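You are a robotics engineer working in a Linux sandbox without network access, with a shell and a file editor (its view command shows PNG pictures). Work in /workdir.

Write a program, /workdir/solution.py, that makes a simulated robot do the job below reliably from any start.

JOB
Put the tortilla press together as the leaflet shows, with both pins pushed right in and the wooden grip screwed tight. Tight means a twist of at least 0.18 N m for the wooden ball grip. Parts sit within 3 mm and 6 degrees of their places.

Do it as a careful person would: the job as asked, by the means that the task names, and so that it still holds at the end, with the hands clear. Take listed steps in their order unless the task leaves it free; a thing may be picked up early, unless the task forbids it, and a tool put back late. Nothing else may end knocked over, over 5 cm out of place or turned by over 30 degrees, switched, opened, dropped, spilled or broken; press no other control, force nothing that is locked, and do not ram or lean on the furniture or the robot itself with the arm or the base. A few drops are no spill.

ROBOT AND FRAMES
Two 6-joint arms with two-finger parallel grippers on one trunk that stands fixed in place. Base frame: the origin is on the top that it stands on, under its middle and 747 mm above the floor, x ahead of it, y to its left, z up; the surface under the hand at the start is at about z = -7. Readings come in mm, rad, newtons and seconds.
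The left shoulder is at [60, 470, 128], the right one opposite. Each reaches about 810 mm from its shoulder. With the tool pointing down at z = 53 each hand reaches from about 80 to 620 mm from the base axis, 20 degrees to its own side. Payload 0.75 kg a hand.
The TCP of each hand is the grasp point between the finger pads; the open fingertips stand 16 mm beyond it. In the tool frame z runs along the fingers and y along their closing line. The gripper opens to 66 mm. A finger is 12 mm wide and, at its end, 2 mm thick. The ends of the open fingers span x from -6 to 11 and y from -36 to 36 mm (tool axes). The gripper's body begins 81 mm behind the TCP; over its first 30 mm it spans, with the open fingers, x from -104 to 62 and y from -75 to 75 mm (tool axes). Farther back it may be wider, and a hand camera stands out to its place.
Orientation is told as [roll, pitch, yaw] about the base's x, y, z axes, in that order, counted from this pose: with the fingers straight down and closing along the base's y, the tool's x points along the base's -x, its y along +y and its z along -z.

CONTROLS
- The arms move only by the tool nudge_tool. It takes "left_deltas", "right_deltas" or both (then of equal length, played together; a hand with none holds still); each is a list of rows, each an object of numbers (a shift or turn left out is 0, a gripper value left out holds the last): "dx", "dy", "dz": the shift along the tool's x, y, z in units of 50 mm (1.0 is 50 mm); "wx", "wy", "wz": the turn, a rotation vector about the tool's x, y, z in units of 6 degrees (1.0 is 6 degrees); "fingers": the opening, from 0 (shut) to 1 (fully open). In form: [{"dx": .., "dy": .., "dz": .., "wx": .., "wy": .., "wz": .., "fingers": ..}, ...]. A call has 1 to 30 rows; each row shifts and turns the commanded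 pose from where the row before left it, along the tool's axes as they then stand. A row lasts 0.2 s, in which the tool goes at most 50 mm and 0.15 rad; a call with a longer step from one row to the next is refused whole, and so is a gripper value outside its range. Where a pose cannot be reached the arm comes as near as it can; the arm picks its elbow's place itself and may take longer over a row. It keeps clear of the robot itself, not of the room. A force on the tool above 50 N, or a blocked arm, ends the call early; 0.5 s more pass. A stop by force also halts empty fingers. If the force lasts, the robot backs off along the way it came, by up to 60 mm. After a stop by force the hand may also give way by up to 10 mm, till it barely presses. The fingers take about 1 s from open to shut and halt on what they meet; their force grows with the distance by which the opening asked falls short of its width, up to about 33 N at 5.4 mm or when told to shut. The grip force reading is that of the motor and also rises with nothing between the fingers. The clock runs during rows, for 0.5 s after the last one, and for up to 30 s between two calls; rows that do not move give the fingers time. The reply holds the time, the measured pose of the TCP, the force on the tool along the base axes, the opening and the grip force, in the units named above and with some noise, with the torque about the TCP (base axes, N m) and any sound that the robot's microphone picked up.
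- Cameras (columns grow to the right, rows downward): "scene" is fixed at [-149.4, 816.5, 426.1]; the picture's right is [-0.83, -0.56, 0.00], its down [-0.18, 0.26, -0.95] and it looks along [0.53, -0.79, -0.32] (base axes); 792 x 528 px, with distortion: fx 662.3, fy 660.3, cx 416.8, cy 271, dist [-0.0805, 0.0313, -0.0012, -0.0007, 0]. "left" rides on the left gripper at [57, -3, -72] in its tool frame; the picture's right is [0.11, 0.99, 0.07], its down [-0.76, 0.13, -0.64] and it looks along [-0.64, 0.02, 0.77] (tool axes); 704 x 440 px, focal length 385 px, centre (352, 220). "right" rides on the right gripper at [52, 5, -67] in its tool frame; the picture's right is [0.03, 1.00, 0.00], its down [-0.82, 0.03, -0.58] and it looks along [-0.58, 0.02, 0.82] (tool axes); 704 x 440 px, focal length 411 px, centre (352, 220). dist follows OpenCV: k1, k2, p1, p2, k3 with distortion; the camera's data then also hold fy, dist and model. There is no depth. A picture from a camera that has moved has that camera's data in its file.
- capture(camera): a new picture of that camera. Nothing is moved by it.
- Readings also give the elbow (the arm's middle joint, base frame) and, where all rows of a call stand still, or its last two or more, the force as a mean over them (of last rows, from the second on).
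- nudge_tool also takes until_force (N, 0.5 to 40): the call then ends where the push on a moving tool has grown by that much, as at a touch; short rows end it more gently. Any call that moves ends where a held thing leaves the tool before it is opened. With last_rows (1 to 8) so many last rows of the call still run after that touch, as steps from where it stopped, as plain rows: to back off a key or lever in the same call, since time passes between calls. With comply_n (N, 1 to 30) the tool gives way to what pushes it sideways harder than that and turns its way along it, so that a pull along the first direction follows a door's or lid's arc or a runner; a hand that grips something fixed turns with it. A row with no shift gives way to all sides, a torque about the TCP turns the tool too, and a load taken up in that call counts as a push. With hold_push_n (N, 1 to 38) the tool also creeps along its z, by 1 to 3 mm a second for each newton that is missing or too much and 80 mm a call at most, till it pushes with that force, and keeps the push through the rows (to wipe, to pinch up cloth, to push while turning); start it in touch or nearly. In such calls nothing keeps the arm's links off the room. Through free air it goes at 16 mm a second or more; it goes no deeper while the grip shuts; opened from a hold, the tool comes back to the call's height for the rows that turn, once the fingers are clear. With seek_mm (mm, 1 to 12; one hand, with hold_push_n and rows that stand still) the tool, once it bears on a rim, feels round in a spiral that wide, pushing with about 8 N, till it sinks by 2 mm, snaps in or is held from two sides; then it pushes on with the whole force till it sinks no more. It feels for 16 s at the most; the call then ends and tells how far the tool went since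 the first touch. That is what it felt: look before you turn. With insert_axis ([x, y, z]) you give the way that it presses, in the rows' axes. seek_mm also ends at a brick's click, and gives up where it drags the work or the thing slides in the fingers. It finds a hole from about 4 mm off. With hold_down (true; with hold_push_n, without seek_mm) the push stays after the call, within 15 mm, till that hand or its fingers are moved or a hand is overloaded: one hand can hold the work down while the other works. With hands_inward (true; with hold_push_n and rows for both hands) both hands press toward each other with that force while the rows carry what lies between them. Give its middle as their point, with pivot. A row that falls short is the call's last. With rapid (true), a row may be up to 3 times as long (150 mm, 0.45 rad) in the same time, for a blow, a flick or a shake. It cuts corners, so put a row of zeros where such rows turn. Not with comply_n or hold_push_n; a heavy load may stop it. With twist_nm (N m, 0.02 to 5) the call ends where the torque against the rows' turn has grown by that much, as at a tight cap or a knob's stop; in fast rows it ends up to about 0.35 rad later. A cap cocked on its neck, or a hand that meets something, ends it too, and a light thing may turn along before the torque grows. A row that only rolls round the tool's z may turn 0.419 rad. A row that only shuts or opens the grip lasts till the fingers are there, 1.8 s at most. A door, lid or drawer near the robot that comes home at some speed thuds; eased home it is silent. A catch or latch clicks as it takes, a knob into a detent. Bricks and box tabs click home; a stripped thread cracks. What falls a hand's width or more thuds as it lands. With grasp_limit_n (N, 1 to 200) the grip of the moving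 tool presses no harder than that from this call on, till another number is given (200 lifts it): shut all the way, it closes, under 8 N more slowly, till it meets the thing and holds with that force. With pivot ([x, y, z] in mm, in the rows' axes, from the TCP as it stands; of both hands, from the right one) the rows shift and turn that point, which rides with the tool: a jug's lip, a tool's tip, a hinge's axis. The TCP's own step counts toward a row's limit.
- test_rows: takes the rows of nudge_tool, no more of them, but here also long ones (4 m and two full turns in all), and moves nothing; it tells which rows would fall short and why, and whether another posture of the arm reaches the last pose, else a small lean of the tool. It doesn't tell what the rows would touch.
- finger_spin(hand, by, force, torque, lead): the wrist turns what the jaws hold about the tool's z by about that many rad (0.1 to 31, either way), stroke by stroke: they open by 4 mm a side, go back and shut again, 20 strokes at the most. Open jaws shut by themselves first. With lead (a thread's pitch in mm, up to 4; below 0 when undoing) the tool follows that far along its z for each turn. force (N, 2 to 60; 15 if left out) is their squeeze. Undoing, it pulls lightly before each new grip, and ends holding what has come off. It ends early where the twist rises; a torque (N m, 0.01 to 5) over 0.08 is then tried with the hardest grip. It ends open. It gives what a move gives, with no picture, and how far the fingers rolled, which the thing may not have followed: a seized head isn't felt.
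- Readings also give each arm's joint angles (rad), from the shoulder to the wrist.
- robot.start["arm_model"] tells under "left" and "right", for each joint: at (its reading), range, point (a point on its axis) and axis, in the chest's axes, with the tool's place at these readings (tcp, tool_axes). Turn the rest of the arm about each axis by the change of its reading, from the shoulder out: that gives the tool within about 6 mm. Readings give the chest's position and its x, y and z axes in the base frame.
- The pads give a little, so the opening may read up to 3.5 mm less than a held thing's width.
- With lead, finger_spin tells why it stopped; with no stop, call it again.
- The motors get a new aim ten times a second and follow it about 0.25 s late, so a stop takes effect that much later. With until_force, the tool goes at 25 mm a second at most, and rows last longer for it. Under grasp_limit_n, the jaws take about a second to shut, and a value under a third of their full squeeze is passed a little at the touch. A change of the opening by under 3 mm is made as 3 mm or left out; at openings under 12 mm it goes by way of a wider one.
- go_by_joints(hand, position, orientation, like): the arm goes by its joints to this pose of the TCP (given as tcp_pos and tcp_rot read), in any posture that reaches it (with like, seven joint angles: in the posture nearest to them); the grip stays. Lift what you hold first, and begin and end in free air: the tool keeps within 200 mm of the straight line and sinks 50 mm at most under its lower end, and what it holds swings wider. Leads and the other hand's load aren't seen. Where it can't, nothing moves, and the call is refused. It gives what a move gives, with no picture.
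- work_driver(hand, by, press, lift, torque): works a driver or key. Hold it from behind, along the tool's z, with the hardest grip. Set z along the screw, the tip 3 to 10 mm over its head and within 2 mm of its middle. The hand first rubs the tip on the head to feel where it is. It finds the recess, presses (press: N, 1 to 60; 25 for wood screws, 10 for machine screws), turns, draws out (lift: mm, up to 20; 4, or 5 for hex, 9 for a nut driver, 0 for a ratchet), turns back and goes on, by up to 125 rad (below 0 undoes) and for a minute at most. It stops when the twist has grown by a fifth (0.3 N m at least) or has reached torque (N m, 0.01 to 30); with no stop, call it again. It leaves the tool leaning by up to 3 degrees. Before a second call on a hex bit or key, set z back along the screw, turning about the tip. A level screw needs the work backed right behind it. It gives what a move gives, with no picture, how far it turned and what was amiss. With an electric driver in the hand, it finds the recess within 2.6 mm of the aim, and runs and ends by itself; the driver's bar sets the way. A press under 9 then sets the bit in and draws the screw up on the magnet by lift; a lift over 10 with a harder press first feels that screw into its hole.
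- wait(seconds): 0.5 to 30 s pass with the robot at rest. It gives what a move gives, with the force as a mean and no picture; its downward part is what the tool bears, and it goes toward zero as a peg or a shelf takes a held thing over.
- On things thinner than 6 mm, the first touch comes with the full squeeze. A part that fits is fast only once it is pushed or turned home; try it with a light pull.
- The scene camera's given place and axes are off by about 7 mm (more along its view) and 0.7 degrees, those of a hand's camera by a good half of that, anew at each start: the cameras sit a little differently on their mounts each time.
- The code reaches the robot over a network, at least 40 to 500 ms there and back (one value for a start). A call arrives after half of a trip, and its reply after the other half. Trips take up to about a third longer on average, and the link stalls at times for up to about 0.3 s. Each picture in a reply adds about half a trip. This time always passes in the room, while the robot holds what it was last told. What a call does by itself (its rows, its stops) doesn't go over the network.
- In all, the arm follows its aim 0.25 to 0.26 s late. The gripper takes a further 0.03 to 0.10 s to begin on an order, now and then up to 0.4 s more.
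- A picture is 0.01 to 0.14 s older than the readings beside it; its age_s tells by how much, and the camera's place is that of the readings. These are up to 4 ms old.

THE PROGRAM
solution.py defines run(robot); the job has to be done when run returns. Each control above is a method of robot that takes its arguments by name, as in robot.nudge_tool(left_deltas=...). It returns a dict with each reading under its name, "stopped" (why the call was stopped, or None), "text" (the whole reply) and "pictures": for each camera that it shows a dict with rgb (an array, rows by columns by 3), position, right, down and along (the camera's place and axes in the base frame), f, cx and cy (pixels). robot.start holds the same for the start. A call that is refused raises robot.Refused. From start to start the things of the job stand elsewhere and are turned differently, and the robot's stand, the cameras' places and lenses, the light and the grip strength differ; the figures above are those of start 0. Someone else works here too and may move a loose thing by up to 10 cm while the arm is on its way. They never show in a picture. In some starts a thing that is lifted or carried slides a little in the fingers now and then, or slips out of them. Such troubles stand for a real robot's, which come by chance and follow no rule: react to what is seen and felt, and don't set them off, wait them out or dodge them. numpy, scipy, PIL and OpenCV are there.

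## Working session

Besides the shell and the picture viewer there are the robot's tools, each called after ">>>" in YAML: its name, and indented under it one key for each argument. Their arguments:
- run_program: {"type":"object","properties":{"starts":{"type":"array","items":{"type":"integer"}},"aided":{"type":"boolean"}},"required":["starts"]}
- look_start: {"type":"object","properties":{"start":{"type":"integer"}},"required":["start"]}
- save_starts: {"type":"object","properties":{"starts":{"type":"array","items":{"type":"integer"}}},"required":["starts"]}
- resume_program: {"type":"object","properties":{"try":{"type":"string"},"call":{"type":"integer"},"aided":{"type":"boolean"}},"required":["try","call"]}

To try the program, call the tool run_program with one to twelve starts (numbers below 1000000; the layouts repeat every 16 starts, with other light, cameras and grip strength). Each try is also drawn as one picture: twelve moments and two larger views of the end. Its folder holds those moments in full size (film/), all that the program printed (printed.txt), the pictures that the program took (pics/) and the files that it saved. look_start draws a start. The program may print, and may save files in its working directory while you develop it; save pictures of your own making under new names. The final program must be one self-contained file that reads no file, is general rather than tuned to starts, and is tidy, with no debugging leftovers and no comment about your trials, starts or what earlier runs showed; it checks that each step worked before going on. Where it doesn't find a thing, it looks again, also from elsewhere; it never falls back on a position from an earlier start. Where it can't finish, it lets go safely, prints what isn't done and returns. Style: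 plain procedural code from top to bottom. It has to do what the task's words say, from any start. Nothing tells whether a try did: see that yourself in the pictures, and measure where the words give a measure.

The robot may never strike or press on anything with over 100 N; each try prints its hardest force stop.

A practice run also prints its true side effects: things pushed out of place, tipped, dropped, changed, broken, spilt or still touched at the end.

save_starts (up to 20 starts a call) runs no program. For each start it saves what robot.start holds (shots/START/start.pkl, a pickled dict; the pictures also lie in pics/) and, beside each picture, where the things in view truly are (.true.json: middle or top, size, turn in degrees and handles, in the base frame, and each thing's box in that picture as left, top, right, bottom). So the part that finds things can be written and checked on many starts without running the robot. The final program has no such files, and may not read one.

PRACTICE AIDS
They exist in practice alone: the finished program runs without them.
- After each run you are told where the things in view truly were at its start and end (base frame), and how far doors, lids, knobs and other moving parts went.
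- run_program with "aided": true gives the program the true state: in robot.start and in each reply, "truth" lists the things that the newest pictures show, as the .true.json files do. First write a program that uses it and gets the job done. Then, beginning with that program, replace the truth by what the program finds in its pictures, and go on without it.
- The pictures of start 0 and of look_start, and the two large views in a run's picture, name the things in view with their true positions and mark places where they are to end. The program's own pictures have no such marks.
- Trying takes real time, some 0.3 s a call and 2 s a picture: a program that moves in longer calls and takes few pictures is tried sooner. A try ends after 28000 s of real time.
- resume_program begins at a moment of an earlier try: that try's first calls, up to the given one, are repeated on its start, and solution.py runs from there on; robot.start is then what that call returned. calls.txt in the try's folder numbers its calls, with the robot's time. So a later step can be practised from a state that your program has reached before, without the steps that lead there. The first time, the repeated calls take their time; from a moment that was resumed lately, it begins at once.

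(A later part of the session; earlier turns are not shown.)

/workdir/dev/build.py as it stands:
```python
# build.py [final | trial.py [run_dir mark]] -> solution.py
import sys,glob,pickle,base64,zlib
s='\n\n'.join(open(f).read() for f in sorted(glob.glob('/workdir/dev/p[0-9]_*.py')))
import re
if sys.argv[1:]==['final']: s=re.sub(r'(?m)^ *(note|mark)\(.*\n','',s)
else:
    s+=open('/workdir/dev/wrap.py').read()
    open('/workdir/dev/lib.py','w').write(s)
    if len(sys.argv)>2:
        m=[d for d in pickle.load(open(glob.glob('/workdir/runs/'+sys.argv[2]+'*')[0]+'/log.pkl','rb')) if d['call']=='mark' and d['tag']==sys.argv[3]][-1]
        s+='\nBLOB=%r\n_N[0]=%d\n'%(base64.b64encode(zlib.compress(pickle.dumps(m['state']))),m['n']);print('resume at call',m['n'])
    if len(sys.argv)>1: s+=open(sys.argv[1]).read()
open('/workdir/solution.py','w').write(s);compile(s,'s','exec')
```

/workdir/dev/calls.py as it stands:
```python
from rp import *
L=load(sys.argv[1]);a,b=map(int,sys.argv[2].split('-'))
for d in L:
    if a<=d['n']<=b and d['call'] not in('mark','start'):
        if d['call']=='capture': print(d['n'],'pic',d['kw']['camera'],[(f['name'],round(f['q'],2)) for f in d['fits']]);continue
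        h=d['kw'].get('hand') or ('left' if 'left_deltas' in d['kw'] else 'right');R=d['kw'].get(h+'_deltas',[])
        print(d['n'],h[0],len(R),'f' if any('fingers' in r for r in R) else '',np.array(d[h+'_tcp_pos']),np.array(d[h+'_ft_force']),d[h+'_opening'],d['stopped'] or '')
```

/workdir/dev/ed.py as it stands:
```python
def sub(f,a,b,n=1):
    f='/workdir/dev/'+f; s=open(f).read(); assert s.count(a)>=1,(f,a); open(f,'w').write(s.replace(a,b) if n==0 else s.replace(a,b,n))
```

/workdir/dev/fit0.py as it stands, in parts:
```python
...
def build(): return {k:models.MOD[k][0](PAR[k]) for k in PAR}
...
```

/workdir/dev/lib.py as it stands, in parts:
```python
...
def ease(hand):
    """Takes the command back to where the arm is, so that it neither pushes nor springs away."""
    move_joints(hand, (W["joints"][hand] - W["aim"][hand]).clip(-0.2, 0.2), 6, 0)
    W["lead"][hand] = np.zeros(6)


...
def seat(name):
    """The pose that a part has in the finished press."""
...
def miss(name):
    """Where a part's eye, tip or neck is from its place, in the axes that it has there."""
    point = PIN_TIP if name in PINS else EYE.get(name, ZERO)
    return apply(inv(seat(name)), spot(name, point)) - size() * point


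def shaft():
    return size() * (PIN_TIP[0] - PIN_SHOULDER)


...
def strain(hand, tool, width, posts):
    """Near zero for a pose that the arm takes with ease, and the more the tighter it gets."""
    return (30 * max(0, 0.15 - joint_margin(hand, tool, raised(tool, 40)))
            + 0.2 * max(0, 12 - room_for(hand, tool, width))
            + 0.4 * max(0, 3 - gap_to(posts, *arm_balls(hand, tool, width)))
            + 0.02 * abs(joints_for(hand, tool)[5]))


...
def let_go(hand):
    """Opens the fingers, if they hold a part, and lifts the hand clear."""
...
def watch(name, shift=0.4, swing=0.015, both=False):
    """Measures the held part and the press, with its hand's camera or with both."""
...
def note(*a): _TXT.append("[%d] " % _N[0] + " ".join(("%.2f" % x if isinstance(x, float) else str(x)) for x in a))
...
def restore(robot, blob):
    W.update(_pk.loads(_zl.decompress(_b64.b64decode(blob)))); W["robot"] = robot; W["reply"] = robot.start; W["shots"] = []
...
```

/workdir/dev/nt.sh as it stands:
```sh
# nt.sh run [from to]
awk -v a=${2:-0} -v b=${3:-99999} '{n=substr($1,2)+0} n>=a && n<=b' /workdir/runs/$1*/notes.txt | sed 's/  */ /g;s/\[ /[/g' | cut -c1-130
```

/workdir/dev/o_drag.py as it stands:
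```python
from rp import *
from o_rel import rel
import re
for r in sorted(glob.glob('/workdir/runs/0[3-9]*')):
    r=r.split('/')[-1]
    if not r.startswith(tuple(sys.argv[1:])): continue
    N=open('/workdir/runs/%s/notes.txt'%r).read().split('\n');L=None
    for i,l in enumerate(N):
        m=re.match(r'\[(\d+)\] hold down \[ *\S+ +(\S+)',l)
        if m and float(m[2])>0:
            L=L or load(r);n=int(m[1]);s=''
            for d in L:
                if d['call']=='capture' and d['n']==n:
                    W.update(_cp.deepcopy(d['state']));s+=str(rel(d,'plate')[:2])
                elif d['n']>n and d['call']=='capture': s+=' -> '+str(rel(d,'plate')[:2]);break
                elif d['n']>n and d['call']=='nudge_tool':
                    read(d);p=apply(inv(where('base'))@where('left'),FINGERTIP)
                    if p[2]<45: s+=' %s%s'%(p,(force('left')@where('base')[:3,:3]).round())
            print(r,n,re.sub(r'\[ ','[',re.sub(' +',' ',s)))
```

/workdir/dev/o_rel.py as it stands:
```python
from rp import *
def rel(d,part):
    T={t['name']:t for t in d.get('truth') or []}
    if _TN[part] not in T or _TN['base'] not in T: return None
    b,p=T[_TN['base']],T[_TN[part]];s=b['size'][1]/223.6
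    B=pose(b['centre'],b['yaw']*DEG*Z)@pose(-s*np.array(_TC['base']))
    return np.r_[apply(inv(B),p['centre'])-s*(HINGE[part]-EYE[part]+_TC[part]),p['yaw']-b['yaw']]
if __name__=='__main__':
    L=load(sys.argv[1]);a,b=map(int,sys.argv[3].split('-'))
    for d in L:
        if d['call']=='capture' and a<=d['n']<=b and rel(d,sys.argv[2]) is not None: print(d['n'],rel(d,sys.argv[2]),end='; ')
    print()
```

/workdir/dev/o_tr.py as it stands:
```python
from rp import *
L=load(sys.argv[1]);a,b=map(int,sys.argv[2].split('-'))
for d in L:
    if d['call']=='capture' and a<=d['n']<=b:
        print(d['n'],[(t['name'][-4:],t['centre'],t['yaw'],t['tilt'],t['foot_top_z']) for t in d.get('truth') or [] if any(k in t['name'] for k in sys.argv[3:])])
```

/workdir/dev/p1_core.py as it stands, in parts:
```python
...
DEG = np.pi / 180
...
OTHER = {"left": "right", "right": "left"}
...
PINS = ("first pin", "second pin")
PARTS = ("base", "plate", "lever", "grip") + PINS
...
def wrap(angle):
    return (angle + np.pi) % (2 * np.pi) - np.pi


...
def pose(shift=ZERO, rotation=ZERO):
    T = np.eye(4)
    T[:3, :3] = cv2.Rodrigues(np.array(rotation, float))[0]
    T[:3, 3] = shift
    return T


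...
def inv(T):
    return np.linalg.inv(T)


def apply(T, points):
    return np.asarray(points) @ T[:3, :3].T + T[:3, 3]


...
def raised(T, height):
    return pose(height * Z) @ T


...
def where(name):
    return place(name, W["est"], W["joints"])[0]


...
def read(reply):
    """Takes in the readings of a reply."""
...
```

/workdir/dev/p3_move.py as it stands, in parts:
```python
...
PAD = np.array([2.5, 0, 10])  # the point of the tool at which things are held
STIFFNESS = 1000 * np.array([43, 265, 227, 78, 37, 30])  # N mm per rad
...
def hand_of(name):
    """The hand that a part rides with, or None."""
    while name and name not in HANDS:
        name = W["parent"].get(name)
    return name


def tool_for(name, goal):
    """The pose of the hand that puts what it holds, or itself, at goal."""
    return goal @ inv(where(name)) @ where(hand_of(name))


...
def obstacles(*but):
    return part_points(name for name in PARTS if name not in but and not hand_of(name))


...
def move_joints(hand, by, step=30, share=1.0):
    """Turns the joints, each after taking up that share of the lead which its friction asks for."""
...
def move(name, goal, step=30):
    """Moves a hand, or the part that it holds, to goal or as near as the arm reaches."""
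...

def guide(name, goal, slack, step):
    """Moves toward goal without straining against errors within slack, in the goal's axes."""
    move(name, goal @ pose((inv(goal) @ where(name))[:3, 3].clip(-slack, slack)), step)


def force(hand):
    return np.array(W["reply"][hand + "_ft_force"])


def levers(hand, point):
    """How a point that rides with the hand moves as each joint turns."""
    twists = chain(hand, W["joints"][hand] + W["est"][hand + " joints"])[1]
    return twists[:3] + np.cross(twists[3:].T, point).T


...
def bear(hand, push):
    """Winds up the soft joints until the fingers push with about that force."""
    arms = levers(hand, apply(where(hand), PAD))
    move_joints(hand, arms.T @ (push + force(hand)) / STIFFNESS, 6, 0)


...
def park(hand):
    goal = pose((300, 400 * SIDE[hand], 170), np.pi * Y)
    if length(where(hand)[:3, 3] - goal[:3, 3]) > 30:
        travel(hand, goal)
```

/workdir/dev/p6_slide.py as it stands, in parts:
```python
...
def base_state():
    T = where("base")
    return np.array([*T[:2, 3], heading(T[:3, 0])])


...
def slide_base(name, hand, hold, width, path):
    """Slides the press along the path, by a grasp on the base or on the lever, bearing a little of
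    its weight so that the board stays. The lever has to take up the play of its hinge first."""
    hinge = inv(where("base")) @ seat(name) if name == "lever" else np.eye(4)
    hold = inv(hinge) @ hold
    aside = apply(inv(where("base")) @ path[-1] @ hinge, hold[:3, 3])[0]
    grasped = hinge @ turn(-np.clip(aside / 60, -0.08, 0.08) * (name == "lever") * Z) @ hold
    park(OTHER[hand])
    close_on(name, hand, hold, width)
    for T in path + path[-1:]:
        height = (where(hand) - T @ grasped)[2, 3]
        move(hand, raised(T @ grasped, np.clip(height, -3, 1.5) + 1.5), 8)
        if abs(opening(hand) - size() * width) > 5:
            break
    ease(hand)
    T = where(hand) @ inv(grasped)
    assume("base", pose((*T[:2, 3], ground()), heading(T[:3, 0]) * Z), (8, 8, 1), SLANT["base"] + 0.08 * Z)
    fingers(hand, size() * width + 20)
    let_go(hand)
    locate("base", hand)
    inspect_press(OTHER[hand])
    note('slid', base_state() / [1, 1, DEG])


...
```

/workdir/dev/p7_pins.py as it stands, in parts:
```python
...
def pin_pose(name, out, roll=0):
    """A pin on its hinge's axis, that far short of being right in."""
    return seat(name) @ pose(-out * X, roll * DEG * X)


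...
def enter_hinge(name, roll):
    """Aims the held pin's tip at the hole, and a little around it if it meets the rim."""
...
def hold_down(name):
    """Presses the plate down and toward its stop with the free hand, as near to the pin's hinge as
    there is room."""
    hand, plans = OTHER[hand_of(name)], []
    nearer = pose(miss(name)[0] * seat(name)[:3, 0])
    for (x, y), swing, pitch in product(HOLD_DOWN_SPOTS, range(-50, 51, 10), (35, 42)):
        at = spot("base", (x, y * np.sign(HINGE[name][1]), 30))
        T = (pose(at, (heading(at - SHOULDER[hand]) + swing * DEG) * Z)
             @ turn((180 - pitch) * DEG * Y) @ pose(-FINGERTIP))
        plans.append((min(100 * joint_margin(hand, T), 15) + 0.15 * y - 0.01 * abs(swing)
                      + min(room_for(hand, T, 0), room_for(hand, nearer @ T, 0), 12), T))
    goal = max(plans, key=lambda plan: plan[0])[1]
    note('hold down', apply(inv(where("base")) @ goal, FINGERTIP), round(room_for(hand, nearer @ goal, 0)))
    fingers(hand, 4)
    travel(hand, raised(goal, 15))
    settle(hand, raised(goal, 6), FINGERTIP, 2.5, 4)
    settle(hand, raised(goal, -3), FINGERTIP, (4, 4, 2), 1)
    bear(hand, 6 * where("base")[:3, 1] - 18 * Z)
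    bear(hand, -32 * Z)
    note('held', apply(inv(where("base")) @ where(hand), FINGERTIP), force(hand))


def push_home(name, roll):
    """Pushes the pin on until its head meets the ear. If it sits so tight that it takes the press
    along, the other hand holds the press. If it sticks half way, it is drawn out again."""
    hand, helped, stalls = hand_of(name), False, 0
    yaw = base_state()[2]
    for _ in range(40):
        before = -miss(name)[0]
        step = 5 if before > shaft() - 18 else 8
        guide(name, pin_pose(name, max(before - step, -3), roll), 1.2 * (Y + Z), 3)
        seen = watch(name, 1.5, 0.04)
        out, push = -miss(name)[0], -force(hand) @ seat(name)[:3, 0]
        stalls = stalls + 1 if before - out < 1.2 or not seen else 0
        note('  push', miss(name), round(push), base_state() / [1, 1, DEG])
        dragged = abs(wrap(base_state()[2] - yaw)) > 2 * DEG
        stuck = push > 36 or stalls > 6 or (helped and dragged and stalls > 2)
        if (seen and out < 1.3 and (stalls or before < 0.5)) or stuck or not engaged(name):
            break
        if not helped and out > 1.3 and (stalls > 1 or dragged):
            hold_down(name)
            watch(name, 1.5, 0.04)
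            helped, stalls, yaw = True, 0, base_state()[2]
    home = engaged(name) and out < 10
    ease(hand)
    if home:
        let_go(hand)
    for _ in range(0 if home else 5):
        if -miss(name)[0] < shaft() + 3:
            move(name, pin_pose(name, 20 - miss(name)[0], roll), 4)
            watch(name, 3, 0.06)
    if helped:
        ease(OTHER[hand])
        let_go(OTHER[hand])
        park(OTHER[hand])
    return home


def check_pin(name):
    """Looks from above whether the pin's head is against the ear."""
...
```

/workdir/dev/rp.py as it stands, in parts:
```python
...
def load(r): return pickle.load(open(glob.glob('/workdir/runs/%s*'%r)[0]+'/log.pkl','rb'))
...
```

```bash
cd /workdir/dev; for r in 51 54 61; do sh nt.sh 035_start$r | grep -B3 "== setback" | grep -B2 -A1 "not seen" | tail -4; done; python3 o_tr.py 035_start61 350-356 grip;  python3 o_tr.py 035_start51 228-240 pin | cut -c1-150 | tail -3
```

```text
[229] == lever t=373
[235] located second pin True [-4.4 -2.1 -0.7] [-0.1 0. 1. ] [0.31, 0.35]
[237] not seen 237 second pin 0.05
[237] == setback t=390
[618] lies lever True [-0.4 -0.6 0.1] [-0.1 1.2 -0.4]
[624] located grip True [9.6 13.4 5.6] [0. 0. 1.] [0.45, 0.48]
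[626] not seen 626 grip 0.02
[626] == setback t=926
[348] slid [296.4 46.2 -93.3]
[353] located grip True [0.4 -0.5 0.1] [0. -0. 1.] [0.48, 0.5]
[355] not seen 355 grip 0.02
[355] == setback t=561
351 [('grip', [393.0, 427.0, 21.0], 178.0, 0, [3.0, 39.0])]
353 [('grip', [393.0, 427.0, 21.0], 178.0, 0, [3.0, 39.0])]
355 [('grip', [326.0, 413.0, 21.0], 177.0, 0, [3.0, 39.0])]
233 [(' pin', [232.0, -181.0, 17.0], 134.0, 11, [5.0, 28.0]), (' pin', [362.0, -15.0, 38.0], -111.0, 9, [27.0, 49.0])]
235 [(' pin', [232.0, -181.0, 17.0], 134.0, 11, [5.0, 28.0]), (' pin', [362.0, -15.0, 38.0], -111.0, 9, [27.0, 49.0])]
237 [(' pin', [322.0, -145.0, 17.0], 133.0, 47, [3.0, 31.0]), (' pin', [362.0, -15.0, 38.0], -111.0, 9, [27.0, 49.0])]
```

```bash
cd /workdir/dev; python3 - <<'E'
from ed import sub
sub('p3_move.py','''def guide(name, goal, slack, step):
    """Moves toward goal without straining against errors within slack, in the goal's axes."""
    move(name, goal @ pose((inv(goal) @ where(name))[:3, 3].clip(-slack, slack)), step)
''','''def guide(name, goal, slack, lift, step):
    """Moves toward goal and up by lift, without straining against errors within slack."""
    move(name, raised(goal @ pose((inv(goal) @ where(name))[:3, 3].clip(-slack, slack)), lift), step)
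''')
sub('p6_slide.py','''        height = (where(hand) - T @ grasped)[2, 3]
        move(hand, raised(T @ grasped, np.clip(height, -3, 1.5) + 1.5), 8)
''','''        guide(hand, T @ grasped, 2 * Z, 1.5, 8)
''')
sub('p7_pins.py','''    bear(hand, 6 * where("base")[:3, 1] - 18 * Z)
    bear(hand, -32 * Z)
''','''    for push in ((0, 6, -18), (3, 0, -30), (9, 0, -40)):
        bear(hand, where("base")[:3, :3] @ push)
''')
sub('p7_pins.py','''    """Presses the plate down and toward its stop with the free hand, as near to the pin's hinge as
    there is room."""''','''    """Presses on the plate with the free hand, as near to the pin's hinge as there is room: first
    toward the plate's stop, then down and against the pin."""''')
s=open('p7_pins.py').read()
a=s.index('def push_home');b=s.index('    home = engaged')
s=s[:a]+'''def push_home(name, roll):
    """Pushes the pin on until its head meets the ear. If it sits so tight that it takes the press
    along, the other hand holds the press. If it sticks half way, it is drawn out again.
    The soft arm sinks as it falls behind its command, so it is lifted by as much."""
    hand, helped, stalls, lag = hand_of(name), False, 0, 0
    yaw = base_state()[2]
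    for _ in range(50):
        before = -miss(name)[0]
        step = min(before + 3, 4 if stalls or before > shaft() - 18 else 6.5)
        guide(name, pin_pose(name, before - step, roll), 1.2 * (Y + Z), 0.6 * lag, 3)
        seen = watch(name, 1.5, 0.04)
        out, push = -miss(name)[0], -force(hand) @ seat(name)[:3, 0]
        lag = np.clip(step - before + out, 0, 4)
        stalls = stalls + 1 if before - out < 1 or not seen else 0
        note('  push', miss(name), round(push), base_state() / [1, 1, DEG])
        dragged = abs(wrap(base_state()[2] - yaw)) > 2 * DEG
        stuck = push > 40 or stalls > 8 or (helped and dragged and stalls > 2)
        if (seen and out < 1.3 and (stalls or before < 0.5)) or stuck or abs(miss(name)[1]) > 4:
            break
        if not helped and out > 1.3 and (stalls > 1 or dragged):
            hold_down(name)
            watch(name, 1.5, 0.04)
            helped, stalls, yaw = True, 0, base_state()[2]
'''+s[b:]
open('p7_pins.py','w').write(s)
E
cat > t_push.py <<'E'

def trial(robot):
    restore(robot, BLOB)
    name = [p for p in PINS if hand_of(p)][0]; hand = hand_of(name)
    roll = min((0, 15, -15, 30, -30), key=lambda roll: abs(roll) / 40 + strain(hand, tool_for(name, pin_pose(name, 0, roll)), 17, obstacles(*PARTS)))
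    enter_hinge(name, roll)
    print(push_home(name, roll))
    check_pin(name)
E
cat > o_marks.py <<'E'
from rp import *
print([(d['tag'],d['n']) for d in load(sys.argv[1]) if d['call']=='mark'])
E
python3 - <<'E'
s=open('/workdir/dev/build.py').read()
s=s.replace("d['tag']==sys.argv[3]][-1]","sys.argv[3] in (d['tag'],str(d['n']))][-1]")
open('/workdir/dev/build.py','w').write(s)
E
python3 build.py t_push.py 035_start52 131
```

```text
resume at call 131
```

>>> resume_program:
  try: "035_start52"
  call: 131
  aided: true

```text
start 52: the program ran to its end; ended at 330 s after 67 calls; force stops 0; side effects: none; picture: runs/036_start52/film.png
truly, at the start (base frame, mm): tortilla press base middle [314.0, 49.0, 42.0], turned -98.0 degrees; press top plate middle [385.0, 271.0, 22.0], turned -33.0 degrees; hinge pin middle [308.0, -331.0, 18.0], turned 162.0 degrees; press lever middle [328.0, -120.0, 28.0], turned 93.0 degrees; hinge pin middle [343.0, -261.0, 18.0], turned -145.0 degrees; wooden ball grip middle [425.0, 436.0, 27.0], turned -163.0 degrees; green drying board middle [320.0, 64.0, 11.0], turned -90.0 degrees; tortilla press leaflet middle [593.0, 85.0, 131.0], turned -89.0 degrees
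truly, at the end (base frame, mm): tortilla press base middle [286.0, 75.0, 42.0], turned -109.0 degrees; press top plate middle [299.0, 67.0, 43.0], turned -107.0 degrees; hinge pin middle [381.0, 29.0, 39.0], turned -109.0 degrees; press lever middle [328.0, -119.0, 28.0], turned 93.0 degrees; hinge pin middle [343.0, -261.0, 18.0], turned -145.0 degrees; wooden ball grip middle [425.0, 436.0, 27.0], turned -163.0 degrees; green drying board middle [319.0, 65.0, 11.0], turned -90.0 degrees; tortilla press leaflet middle [593.0, 85.0, 131.0], turned -89.0 degrees
True
```

```bash
cd /workdir/dev; sh nt.sh 036_start52; python3 build.py t_push.py 035_start54 136
```

```text
[152] entered [3.7 -0.5 0.8]
[154] push [-45. -0.5 0.3] 12 [284.7 76.4 -110.6]
[156] push [-44.3 -0.5 0.3] 13 [284.9 76.8 -109.5]
[156] hold down [-37.7 47.3 32.3] 13
[163] held [-37.1 47.6 34.4] [2.2 11.2 36.6]
[166] push [-44.2 -0.3 0.8] 15 [285.3 77.5 -109.3]
[168] push [-42.1 -0.3 0.7] 18 [285.5 77.8 -109.4]
[170] push [-40. -0.4 1.1] 18 [285.5 77.7 -109.4]
[172] push [-34.5 -0.2 0.3] 20 [285.6 77.6 -109.4]
[174] push [-28.8 -0.1 0.6] 19 [285.2 77.6 -109.3]
[176] push [-24.8 -0.5 1.1] 20 [285.3 77.9 -109.3]
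[178] push [-20.9 -0.2 0.5] 26 [285.5 77.8 -109.3]
[180] push [-14. -0.3 0.8] 22 [285.3 77.1 -109.2]
[182] push [-13.2 -0.5 0.3] 29 [285.4 77.3 -109.2]
[184] push [-6.6 -0.3 0. ] 23 [285.2 77.2 -109.2]
[186] push [-1.1 0.1 1.4] 25 [285.4 77.1 -109. ]
[188] push [-0.9 0. 1.5] 36 [285.5 77.3 -108.9]
[198] checked first pin [-1.3 0.1 0.3]
[198] == end t=330
[198] cpu 3 s
resume at call 136
```

>>> resume_program:
  try: "035_start54"
  call: 136
  aided: true

```text
start 54: the program ran to its end; ended at 314 s after 79 calls; force stops 0; side effects: none; picture: runs/037_start54/film.png
truly, at the start (base frame, mm): tortilla press base middle [321.0, 101.0, 37.0], turned -77.0 degrees; press top plate middle [384.0, 275.0, 18.0], turned -81.0 degrees; hinge pin middle [311.0, -198.0, 25.0], turned 22.0 degrees; press lever middle [369.0, -94.0, 25.0], turned -100.0 degrees; hinge pin middle [428.0, -196.0, 14.0], turned -114.0 degrees; wooden ball grip middle [319.0, 429.0, 23.0], turned -123.0 degrees; green drying board middle [333.0, 81.0, 8.0], turned -89.0 degrees; tortilla press leaflet middle [600.0, 113.0, 128.0], turned -90.0 degrees
truly, at the end (base frame, mm): tortilla press base middle [281.0, 44.0, 37.0], turned -112.0 degrees; press top plate middle [292.0, 35.0, 38.0], turned -110.0 degrees; hinge pin middle [312.0, -199.0, 24.0], turned 22.0 degrees; press lever middle [373.0, -87.0, 24.0], turned -104.0 degrees; hinge pin middle [370.0, -5.0, 35.0], turned -112.0 degrees; wooden ball grip middle [319.0, 429.0, 23.0], turned -122.0 degrees; green drying board middle [333.0, 81.0, 8.0], turned -89.0 degrees; tortilla press leaflet middle [600.0, 113.0, 128.0], turned -90.0 degrees
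True
```

```bash
cd /workdir/dev; sh nt.sh 037_start54; python3 o_drag.py 036 037
```

```text
[156] entered [0.3 0.6 -0.8]
[168] entered [2.9 -0.2 1.6]
[170] push [-43.3 -0.1 0.9] 9 [282.3 43.3 -114. ]
[172] push [-42.6 -0.3 0.1] 10 [283.3 45. -113. ]
[172] hold down [-36.2 45.5 31. ] 24
[179] held [-34.3 44.9 32.9] [3.9 8.3 38.4]
[182] push [-43. -0. 0.8] 17 [283.3 45.1 -112.6]
[184] push [-41.2 0.1 0.4] 18 [283.3 44.9 -112.6]
[186] push [-40.4 -0.1 0.5] 21 [283.2 45.2 -112.6]
[188] push [-36.2 -0.1 0.3] 21 [283.1 44.9 -112.5]
[190] push [-33.3 -0. -0.3] 22 [283.4 44.9 -112.5]
[192] push [-30.1 0.6 -0.9] 21 [283.2 45. -112.4]
[194] push [-26.9 0.4 0.1] 25 [283.2 44.7 -112.4]
[196] push [-18.5 -0.3 1.7] 22 [283.3 45. -112.4]
[198] push [-13.5 -0.3 0.3] 25 [283.3 45. -112.5]
[200] push [-7.7 -0.5 -0.9] 27 [283.3 45.1 -112.5]
[202] push [-4.2 -0.3 -0.9] 30 [283.2 45.1 -112.5]
[204] push [0.6 -0.1 -0.3] 24 [283.3 45.1 -112.5]
[206] push [0.4 0.1 -0.2] 30 [283.2 45.1 -112.4]
[215] checked first pin [-1. 0.3 0.3]
[215] == end t=314
[215] cpu 4 s
036_start52 156 [-1.1 1. ] [-45.4 46.8 38.3][-2. -4. 1.] [-40.4 47. 38.4][-2. -4. 1.] [-38.9 48.4 34.5][-5. -7. 5.] [-38.9 48.6 34.2][4. -2. 17.] [-38.9 47.6 34.3][-4. 7. 30.] [-38.5 46.9 34.3][-11. -2. 37.] -> [-0.5 -0.8]
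037_start54 172 [0.4 0.4] [-42.7 47.9 34.3][-2. -5. 1.] [-39.9 46.6 34.1][2. 1. -2.] [-39. 46.8 33.6][-2. -4. 4.] [-39.5 47.4 33.3][3. -7. 16.] [-37.2 44.5 33.1][-7. 4. 29.] [-37.1 44.4 32.9][-9. 0. 38.] -> [2.1 -1. ]
```

```bash
cd /workdir/dev; python3 - <<'E'
from ed import sub
sub('p3_move.py','''    """Winds up the soft joints until the fingers push with about that force."""
    arms = levers(hand, apply(where(hand), PAD))
    move_joints(hand, arms.T @ (push + force(hand)) / STIFFNESS, 6, 0)
''','''    """Winds up the soft joints, so that the fingers push harder by about that force."""
    move_joints(hand, levers(hand, apply(where(hand), PAD)).T @ push / STIFFNESS, 6, 0)
''')
sub('p7_pins.py','''    for push in ((0, 6, -18), (3, 0, -30), (9, 0, -40)):
        bear(hand, where("base")[:3, :3] @ push)
''','''    for sideways, down in ((3 * Y, 18), (X, 30), (4 * X, 40)):
        bear(hand, where("base")[:3, :3] @ sideways - (down - force(hand)[2]) * Z)
''')
sub('p7_pins.py','(stalls or before < 0.5))','stalls + (before < 0.5) > helped)')
sub('p7_pins.py','''    if home:
        let_go(hand)
    for _ in''','''    for _ in''')
sub('p7_pins.py','''        let_go(OTHER[hand])
        park(OTHER[hand])
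    return home''','''        let_go(OTHER[hand])
        park(OTHER[hand])
    if home:
        let_go(hand)
    return home''')
E
sed -n 50,95p p7_pins.py; python3 build.py t_push.py 035_start54 311
```

```text
    fingers(hand, 4)
    travel(hand, raised(goal, 15))
    settle(hand, raised(goal, 6), FINGERTIP, 2.5, 4)
    settle(hand, raised(goal, -3), FINGERTIP, (4, 4, 2), 1)
    for sideways, down in ((3 * Y, 18), (X, 30), (4 * X, 40)):
        bear(hand, where("base")[:3, :3] @ sideways - (down - force(hand)[2]) * Z)
    note('held', apply(inv(where("base")) @ where(hand), FINGERTIP), force(hand))


def push_home(name, roll):
    """Pushes the pin on until its head meets the ear. If it sits so tight that it takes the press
    along, the other hand holds the press. If it sticks half way, it is drawn out again.
    The soft arm sinks as it falls behind its command, so it is lifted by as much."""
    hand, helped, stalls, lag = hand_of(name), False, 0, 0
    yaw = base_state()[2]
    for _ in range(50):
        before = -miss(name)[0]
        step = min(before + 3, 4 if stalls or before > shaft() - 18 else 6.5)
        guide(name, pin_pose(name, before - step, roll), 1.2 * (Y + Z), 0.6 * lag, 3)
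        seen = watch(name, 1.5, 0.04)
        out, push = -miss(name)[0], -force(hand) @ seat(name)[:3, 0]
        lag = np.clip(step - before + out, 0, 4)
        stalls = stalls + 1 if before - out < 1 or not seen else 0
        note('  push', miss(name), round(push), base_state() / [1, 1, DEG])
        dragged = abs(wrap(base_state()[2] - yaw)) > 2 * DEG
        stuck = push > 40 or stalls > 8 or (helped and dragged and stalls > 2)
        if (seen and out < 1.3 and stalls + (before < 0.5) > helped) or stuck or abs(miss(name)[1]) > 4:
            break
        if not helped and out > 1.3 and (stalls > 1 or dragged):
            hold_down(name)
            watch(name, 1.5, 0.04)
            helped, stalls, yaw = True, 0, base_state()[2]
    home = engaged(name) and out < 10
    ease(hand)
    for _ in range(0 if home else 5):
        if -miss(name)[0] < shaft() + 3:
            move(name, pin_pose(name, 20 - miss(name)[0], roll), 4)
            watch(name, 3, 0.06)
    if helped:
        ease(OTHER[hand])
        let_go(OTHER[hand])
        park(OTHER[hand])
    if home:
        let_go(hand)
    return home

resume at call 311
```

>>> resume_program:
  try: "035_start54"
  call: 311
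  aided: true

```text
start 54: the program ran to its end; ended at 551 s after 70 calls; force stops 0; side effects: none; picture: runs/038_start54/film.png
truly, at the start (base frame, mm): tortilla press base middle [321.0, 101.0, 37.0], turned -77.0 degrees; press top plate middle [384.0, 275.0, 18.0], turned -81.0 degrees; hinge pin middle [311.0, -198.0, 25.0], turned 22.0 degrees; press lever middle [369.0, -94.0, 25.0], turned -100.0 degrees; hinge pin middle [428.0, -196.0, 14.0], turned -114.0 degrees; wooden ball grip middle [319.0, 429.0, 23.0], turned -123.0 degrees; green drying board middle [333.0, 81.0, 8.0], turned -89.0 degrees; tortilla press leaflet middle [600.0, 113.0, 128.0], turned -90.0 degrees
truly, at the end (base frame, mm): tortilla press base middle [310.0, 42.0, 37.0], turned -119.0 degrees; press top plate middle [320.0, 33.0, 38.0], turned -118.0 degrees; hinge pin middle [312.0, -198.0, 24.0], turned 23.0 degrees; press lever middle [379.0, -75.0, 19.0], turned 173.0 degrees; hinge pin middle [391.0, -17.0, 35.0], turned -120.0 degrees; wooden ball grip middle [319.0, 430.0, 23.0], turned -122.0 degrees; green drying board middle [333.0, 81.0, 8.0], turned -89.0 degrees; tortilla press leaflet middle [600.0, 113.0, 128.0], turned -90.0 degrees
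True
```

```bash
cd /workdir/dev; sh nt.sh 038_start54; python3 o_drag.py 038
```

```text
[330] entered [3.7 -0.1 1.1]
[332] push [-43. -0.1 0.6] 11 [309.5 42. -121.4]
[334] push [-42.4 -0.1 1.2] 10 [310.9 43.4 -120.3]
[334] hold down [-36.2 45.5 31. ] 26
[341] held [-35.7 50. 32.8] [4.6 4. 35.2]
[344] push [-42.3 -0. 0.7] 17 [310.6 43.4 -120.4]
[346] push [-41.4 0. 0.9] 18 [310.7 43.5 -120.2]
[348] push [-39. -0. -0.] 20 [310.5 43.2 -120.3]
[350] push [-36.3 0.1 0.4] 20 [310.7 43.2 -120.1]
[352] push [-33. 0. 0.8] 20 [310.9 43.6 -120.1]
[354] push [-29.2 -0.2 0.6] 20 [310.7 43.6 -120.1]
[356] push [-25.5 -0.1 0.1] 21 [310.8 43.5 -120. ]
[358] push [-20. -0.4 -0.2] 20 [310.5 43.4 -120.1]
[360] push [-15.9 -0.4 -0.1] 21 [310.6 43.5 -120.1]
[362] push [-9.6 -0.3 0.3] 19 [310.4 43.3 -120.2]
[364] push [-3.6 0.3 1.9] 24 [310.5 43.2 -120.1]
[366] push [-0.5 0.3 -0.3] 31 [310.6 43.7 -120. ]
[368] push [-0.4 0.2 -0.9] 37 [310.7 43.7 -119.9]
[370] push [0.9 0.2 -0.5] 21 [311.1 43.4 -119.6]
[372] push [0.2 -0.5 -1.4] 38 [311.6 43.5 -119.2]
[381] checked first pin [-1.4 0.5 0.4]
[381] == end t=551
[381] cpu 4 s
038_start54 334 [1.9 -1.2] [-44.1 45.5 37. ][-1. -4. 1.] [-40.4 46.2 37.9][0. -5. 0.] [-39.3 48.7 33.8][-2. -4. 4.] [-39.2 49.7 33.3][-0. -4. 15.] [-39.1 49.8 33.1][-1. -3. 25.] [-38.7 49.7 32.9][-6. 2. 35.] -> [1.4 -0.4]
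```

```bash
cd /workdir/dev; python3 calls.py 038_start54 367-381; python3 calls.py 037_start54 205-212;  python3 calls.py 035_start54 420-426; python3 o_tr.py 038_start54 366-381 base pin | sed 's/(. pin., \[312[^)]*)//' | cut -c1-150; python3 rp.py 4 038_start54:381 035_start54:430 035_start61:529
```

```text
367 r 2  [381.6 -42.   44.2] [-20.2 -30.9   5. ] 17.0 
368 pic right [('first pin', 0.3), ('base', 0.36)]
369 r 2  [382.6 -41.5  44. ] [ -9.5 -18.7  -6.6] 17.2 
370 pic right [('first pin', 0.26), ('base', 0.34)]
371 r 1  [383.6 -40.8  44. ] [-20.3 -31.8   1.9] 17.3 
372 pic right [('first pin', 0.2), ('base', 0.34)]
373 r 6  [383.7 -40.9  44. ] [ 1.   0.5 -1.9] 17.2 
374 l 16  [372.3  59.1  57.4] [-2.8  1.9 -0.4] 4.6 
375 l 5  [372.5  58.6 101.1] [-0.3 -0.2 -3.5] 4.6 
376 l 20  [297.8 395.1 171.8] [ 3.1 -1.5  0.6] 4.6 
377 r 2 f [381.7 -41.6  44.1] [-2.7 -2.5 -1.6] 31.1 
378 r 5  [382.1 -41.1  89.3] [ 0.8  1.3 -2.5] 31.1 
379 r 7  [390.8 -54.6 128.8] [-6.1 -5.8 -1.6] 31.1 
380 r 2 f [391.  -54.7 128.6] [-3.  -2.3 -0.5] 66.0 
381 pic right [('base', 0.3), ('first pin', 0.27)]
205 r 3  [364.2 -29.3  45.2] [-14.8 -25.9  -1.4] 17.2 
206 pic right [('first pin', 0.28), ('base', 0.36)]
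207 r 5  [363.8 -29.8  45.3] [-2.6 -3.3 -3.8] 17.2 
208 r 2 f [364.1 -30.2  45.4] [0.9 0.1 0.1] 31.1 
209 r 5  [363.5 -30.   90.2] [-0.1 -0.5 -2.9] 31.1 
210 l 13  [337.1  68.9  54.8] [-2.6  2.6 -1. ] 3.7 
211 l 5  [337.1  68.  101.7] [ 0.4  0.5 -4.2] 3.7 
212 l 20  [299.2 394.1 171.9] [ 4.  -1.2  0.8] 3.7 
420 r 1  [415.3 -18.7  43.2] [-18.  -25.5   8.1] 17.2 
421 pic right [('first pin', 0.24), ('base', 0.37)]
422 r 4  [415.5 -18.6  43.2] [-1.3 -0.6  2.1] 17.2 
423 r 2 f [416.1 -18.6  43.1] [ 0.8 -0.1  0. ] 31.1 
424 r 5  [415.1 -19.1  85.4] [-0.3  0.2 -2.5] 31.1 
425 l 13  [375.8  74.4  55.9] [-3.2  2.6  2.4] 3.2 
426 l 5  [375.8  74.2  99.3] [ 0.1 -0.4 -3.2] 3.6 
366 [('base', [309.0, 42.0, 37.0], -120.0, 0, [5.0, 70.0]), , (' pin', [391.0, -18.0, 35.0], -120.0, 12, [24.0, 46.0])]
368 [('base', [309.0, 42.0, 37.0], -120.0, 0, [5.0, 70.0]), , (' pin', [391.0, -18.0, 35.0], -120.0, 12, [23.0, 46.0])]
370 [('base', [309.0, 42.0, 37.0], -120.0, 0, [5.0, 70.0]), , (' pin', [392.0, -17.0, 35.0], -120.0, 13, [23.0, 46.0])]
372 [('base', [310.0, 42.0, 37.0], -119.0, 0, [5.0, 70.0]), , (' pin', [392.0, -17.0, 35.0], -119.0, 13, [23.0, 46.0])]
381 [('base', [310.0, 42.0, 37.0], -119.0, 0, [5.0, 70.0]), , (' pin', [391.0, -17.0, 35.0], -120.0, 14, [23.0, 46.0])]
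```

View /tmp/m.png

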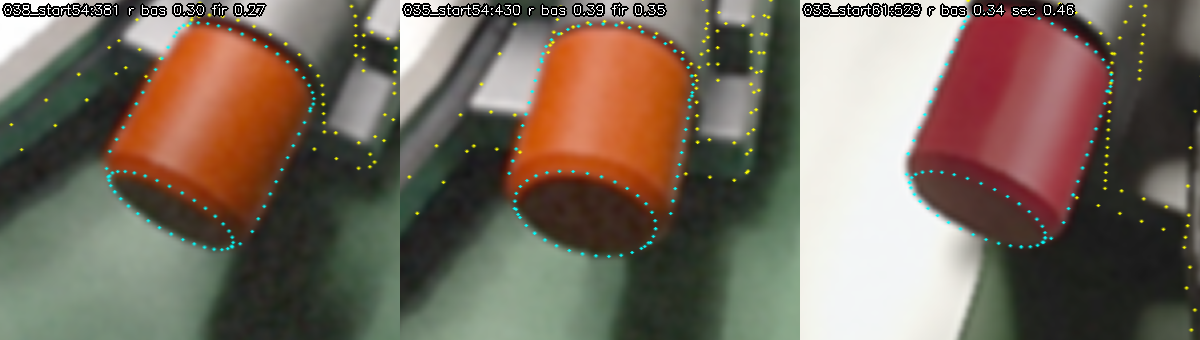

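```bash
cd /workdir/dev; python3 - <<'E'
from ed import sub
sub('p7_pins.py','''    if helped:
        ease(OTHER[hand])
        let_go(OTHER[hand])
        park(OTHER[hand])
    if home:
        let_go(hand)
    return home''','''    if helped:
        ease(OTHER[hand])
    for arm in [hand] * bool(home) + [OTHER[hand]] * helped:
        let_go(arm)
    return home''')
E
python3 build.py; cp p[0-9]_*.py ../old/
```

```text
(no output)
```

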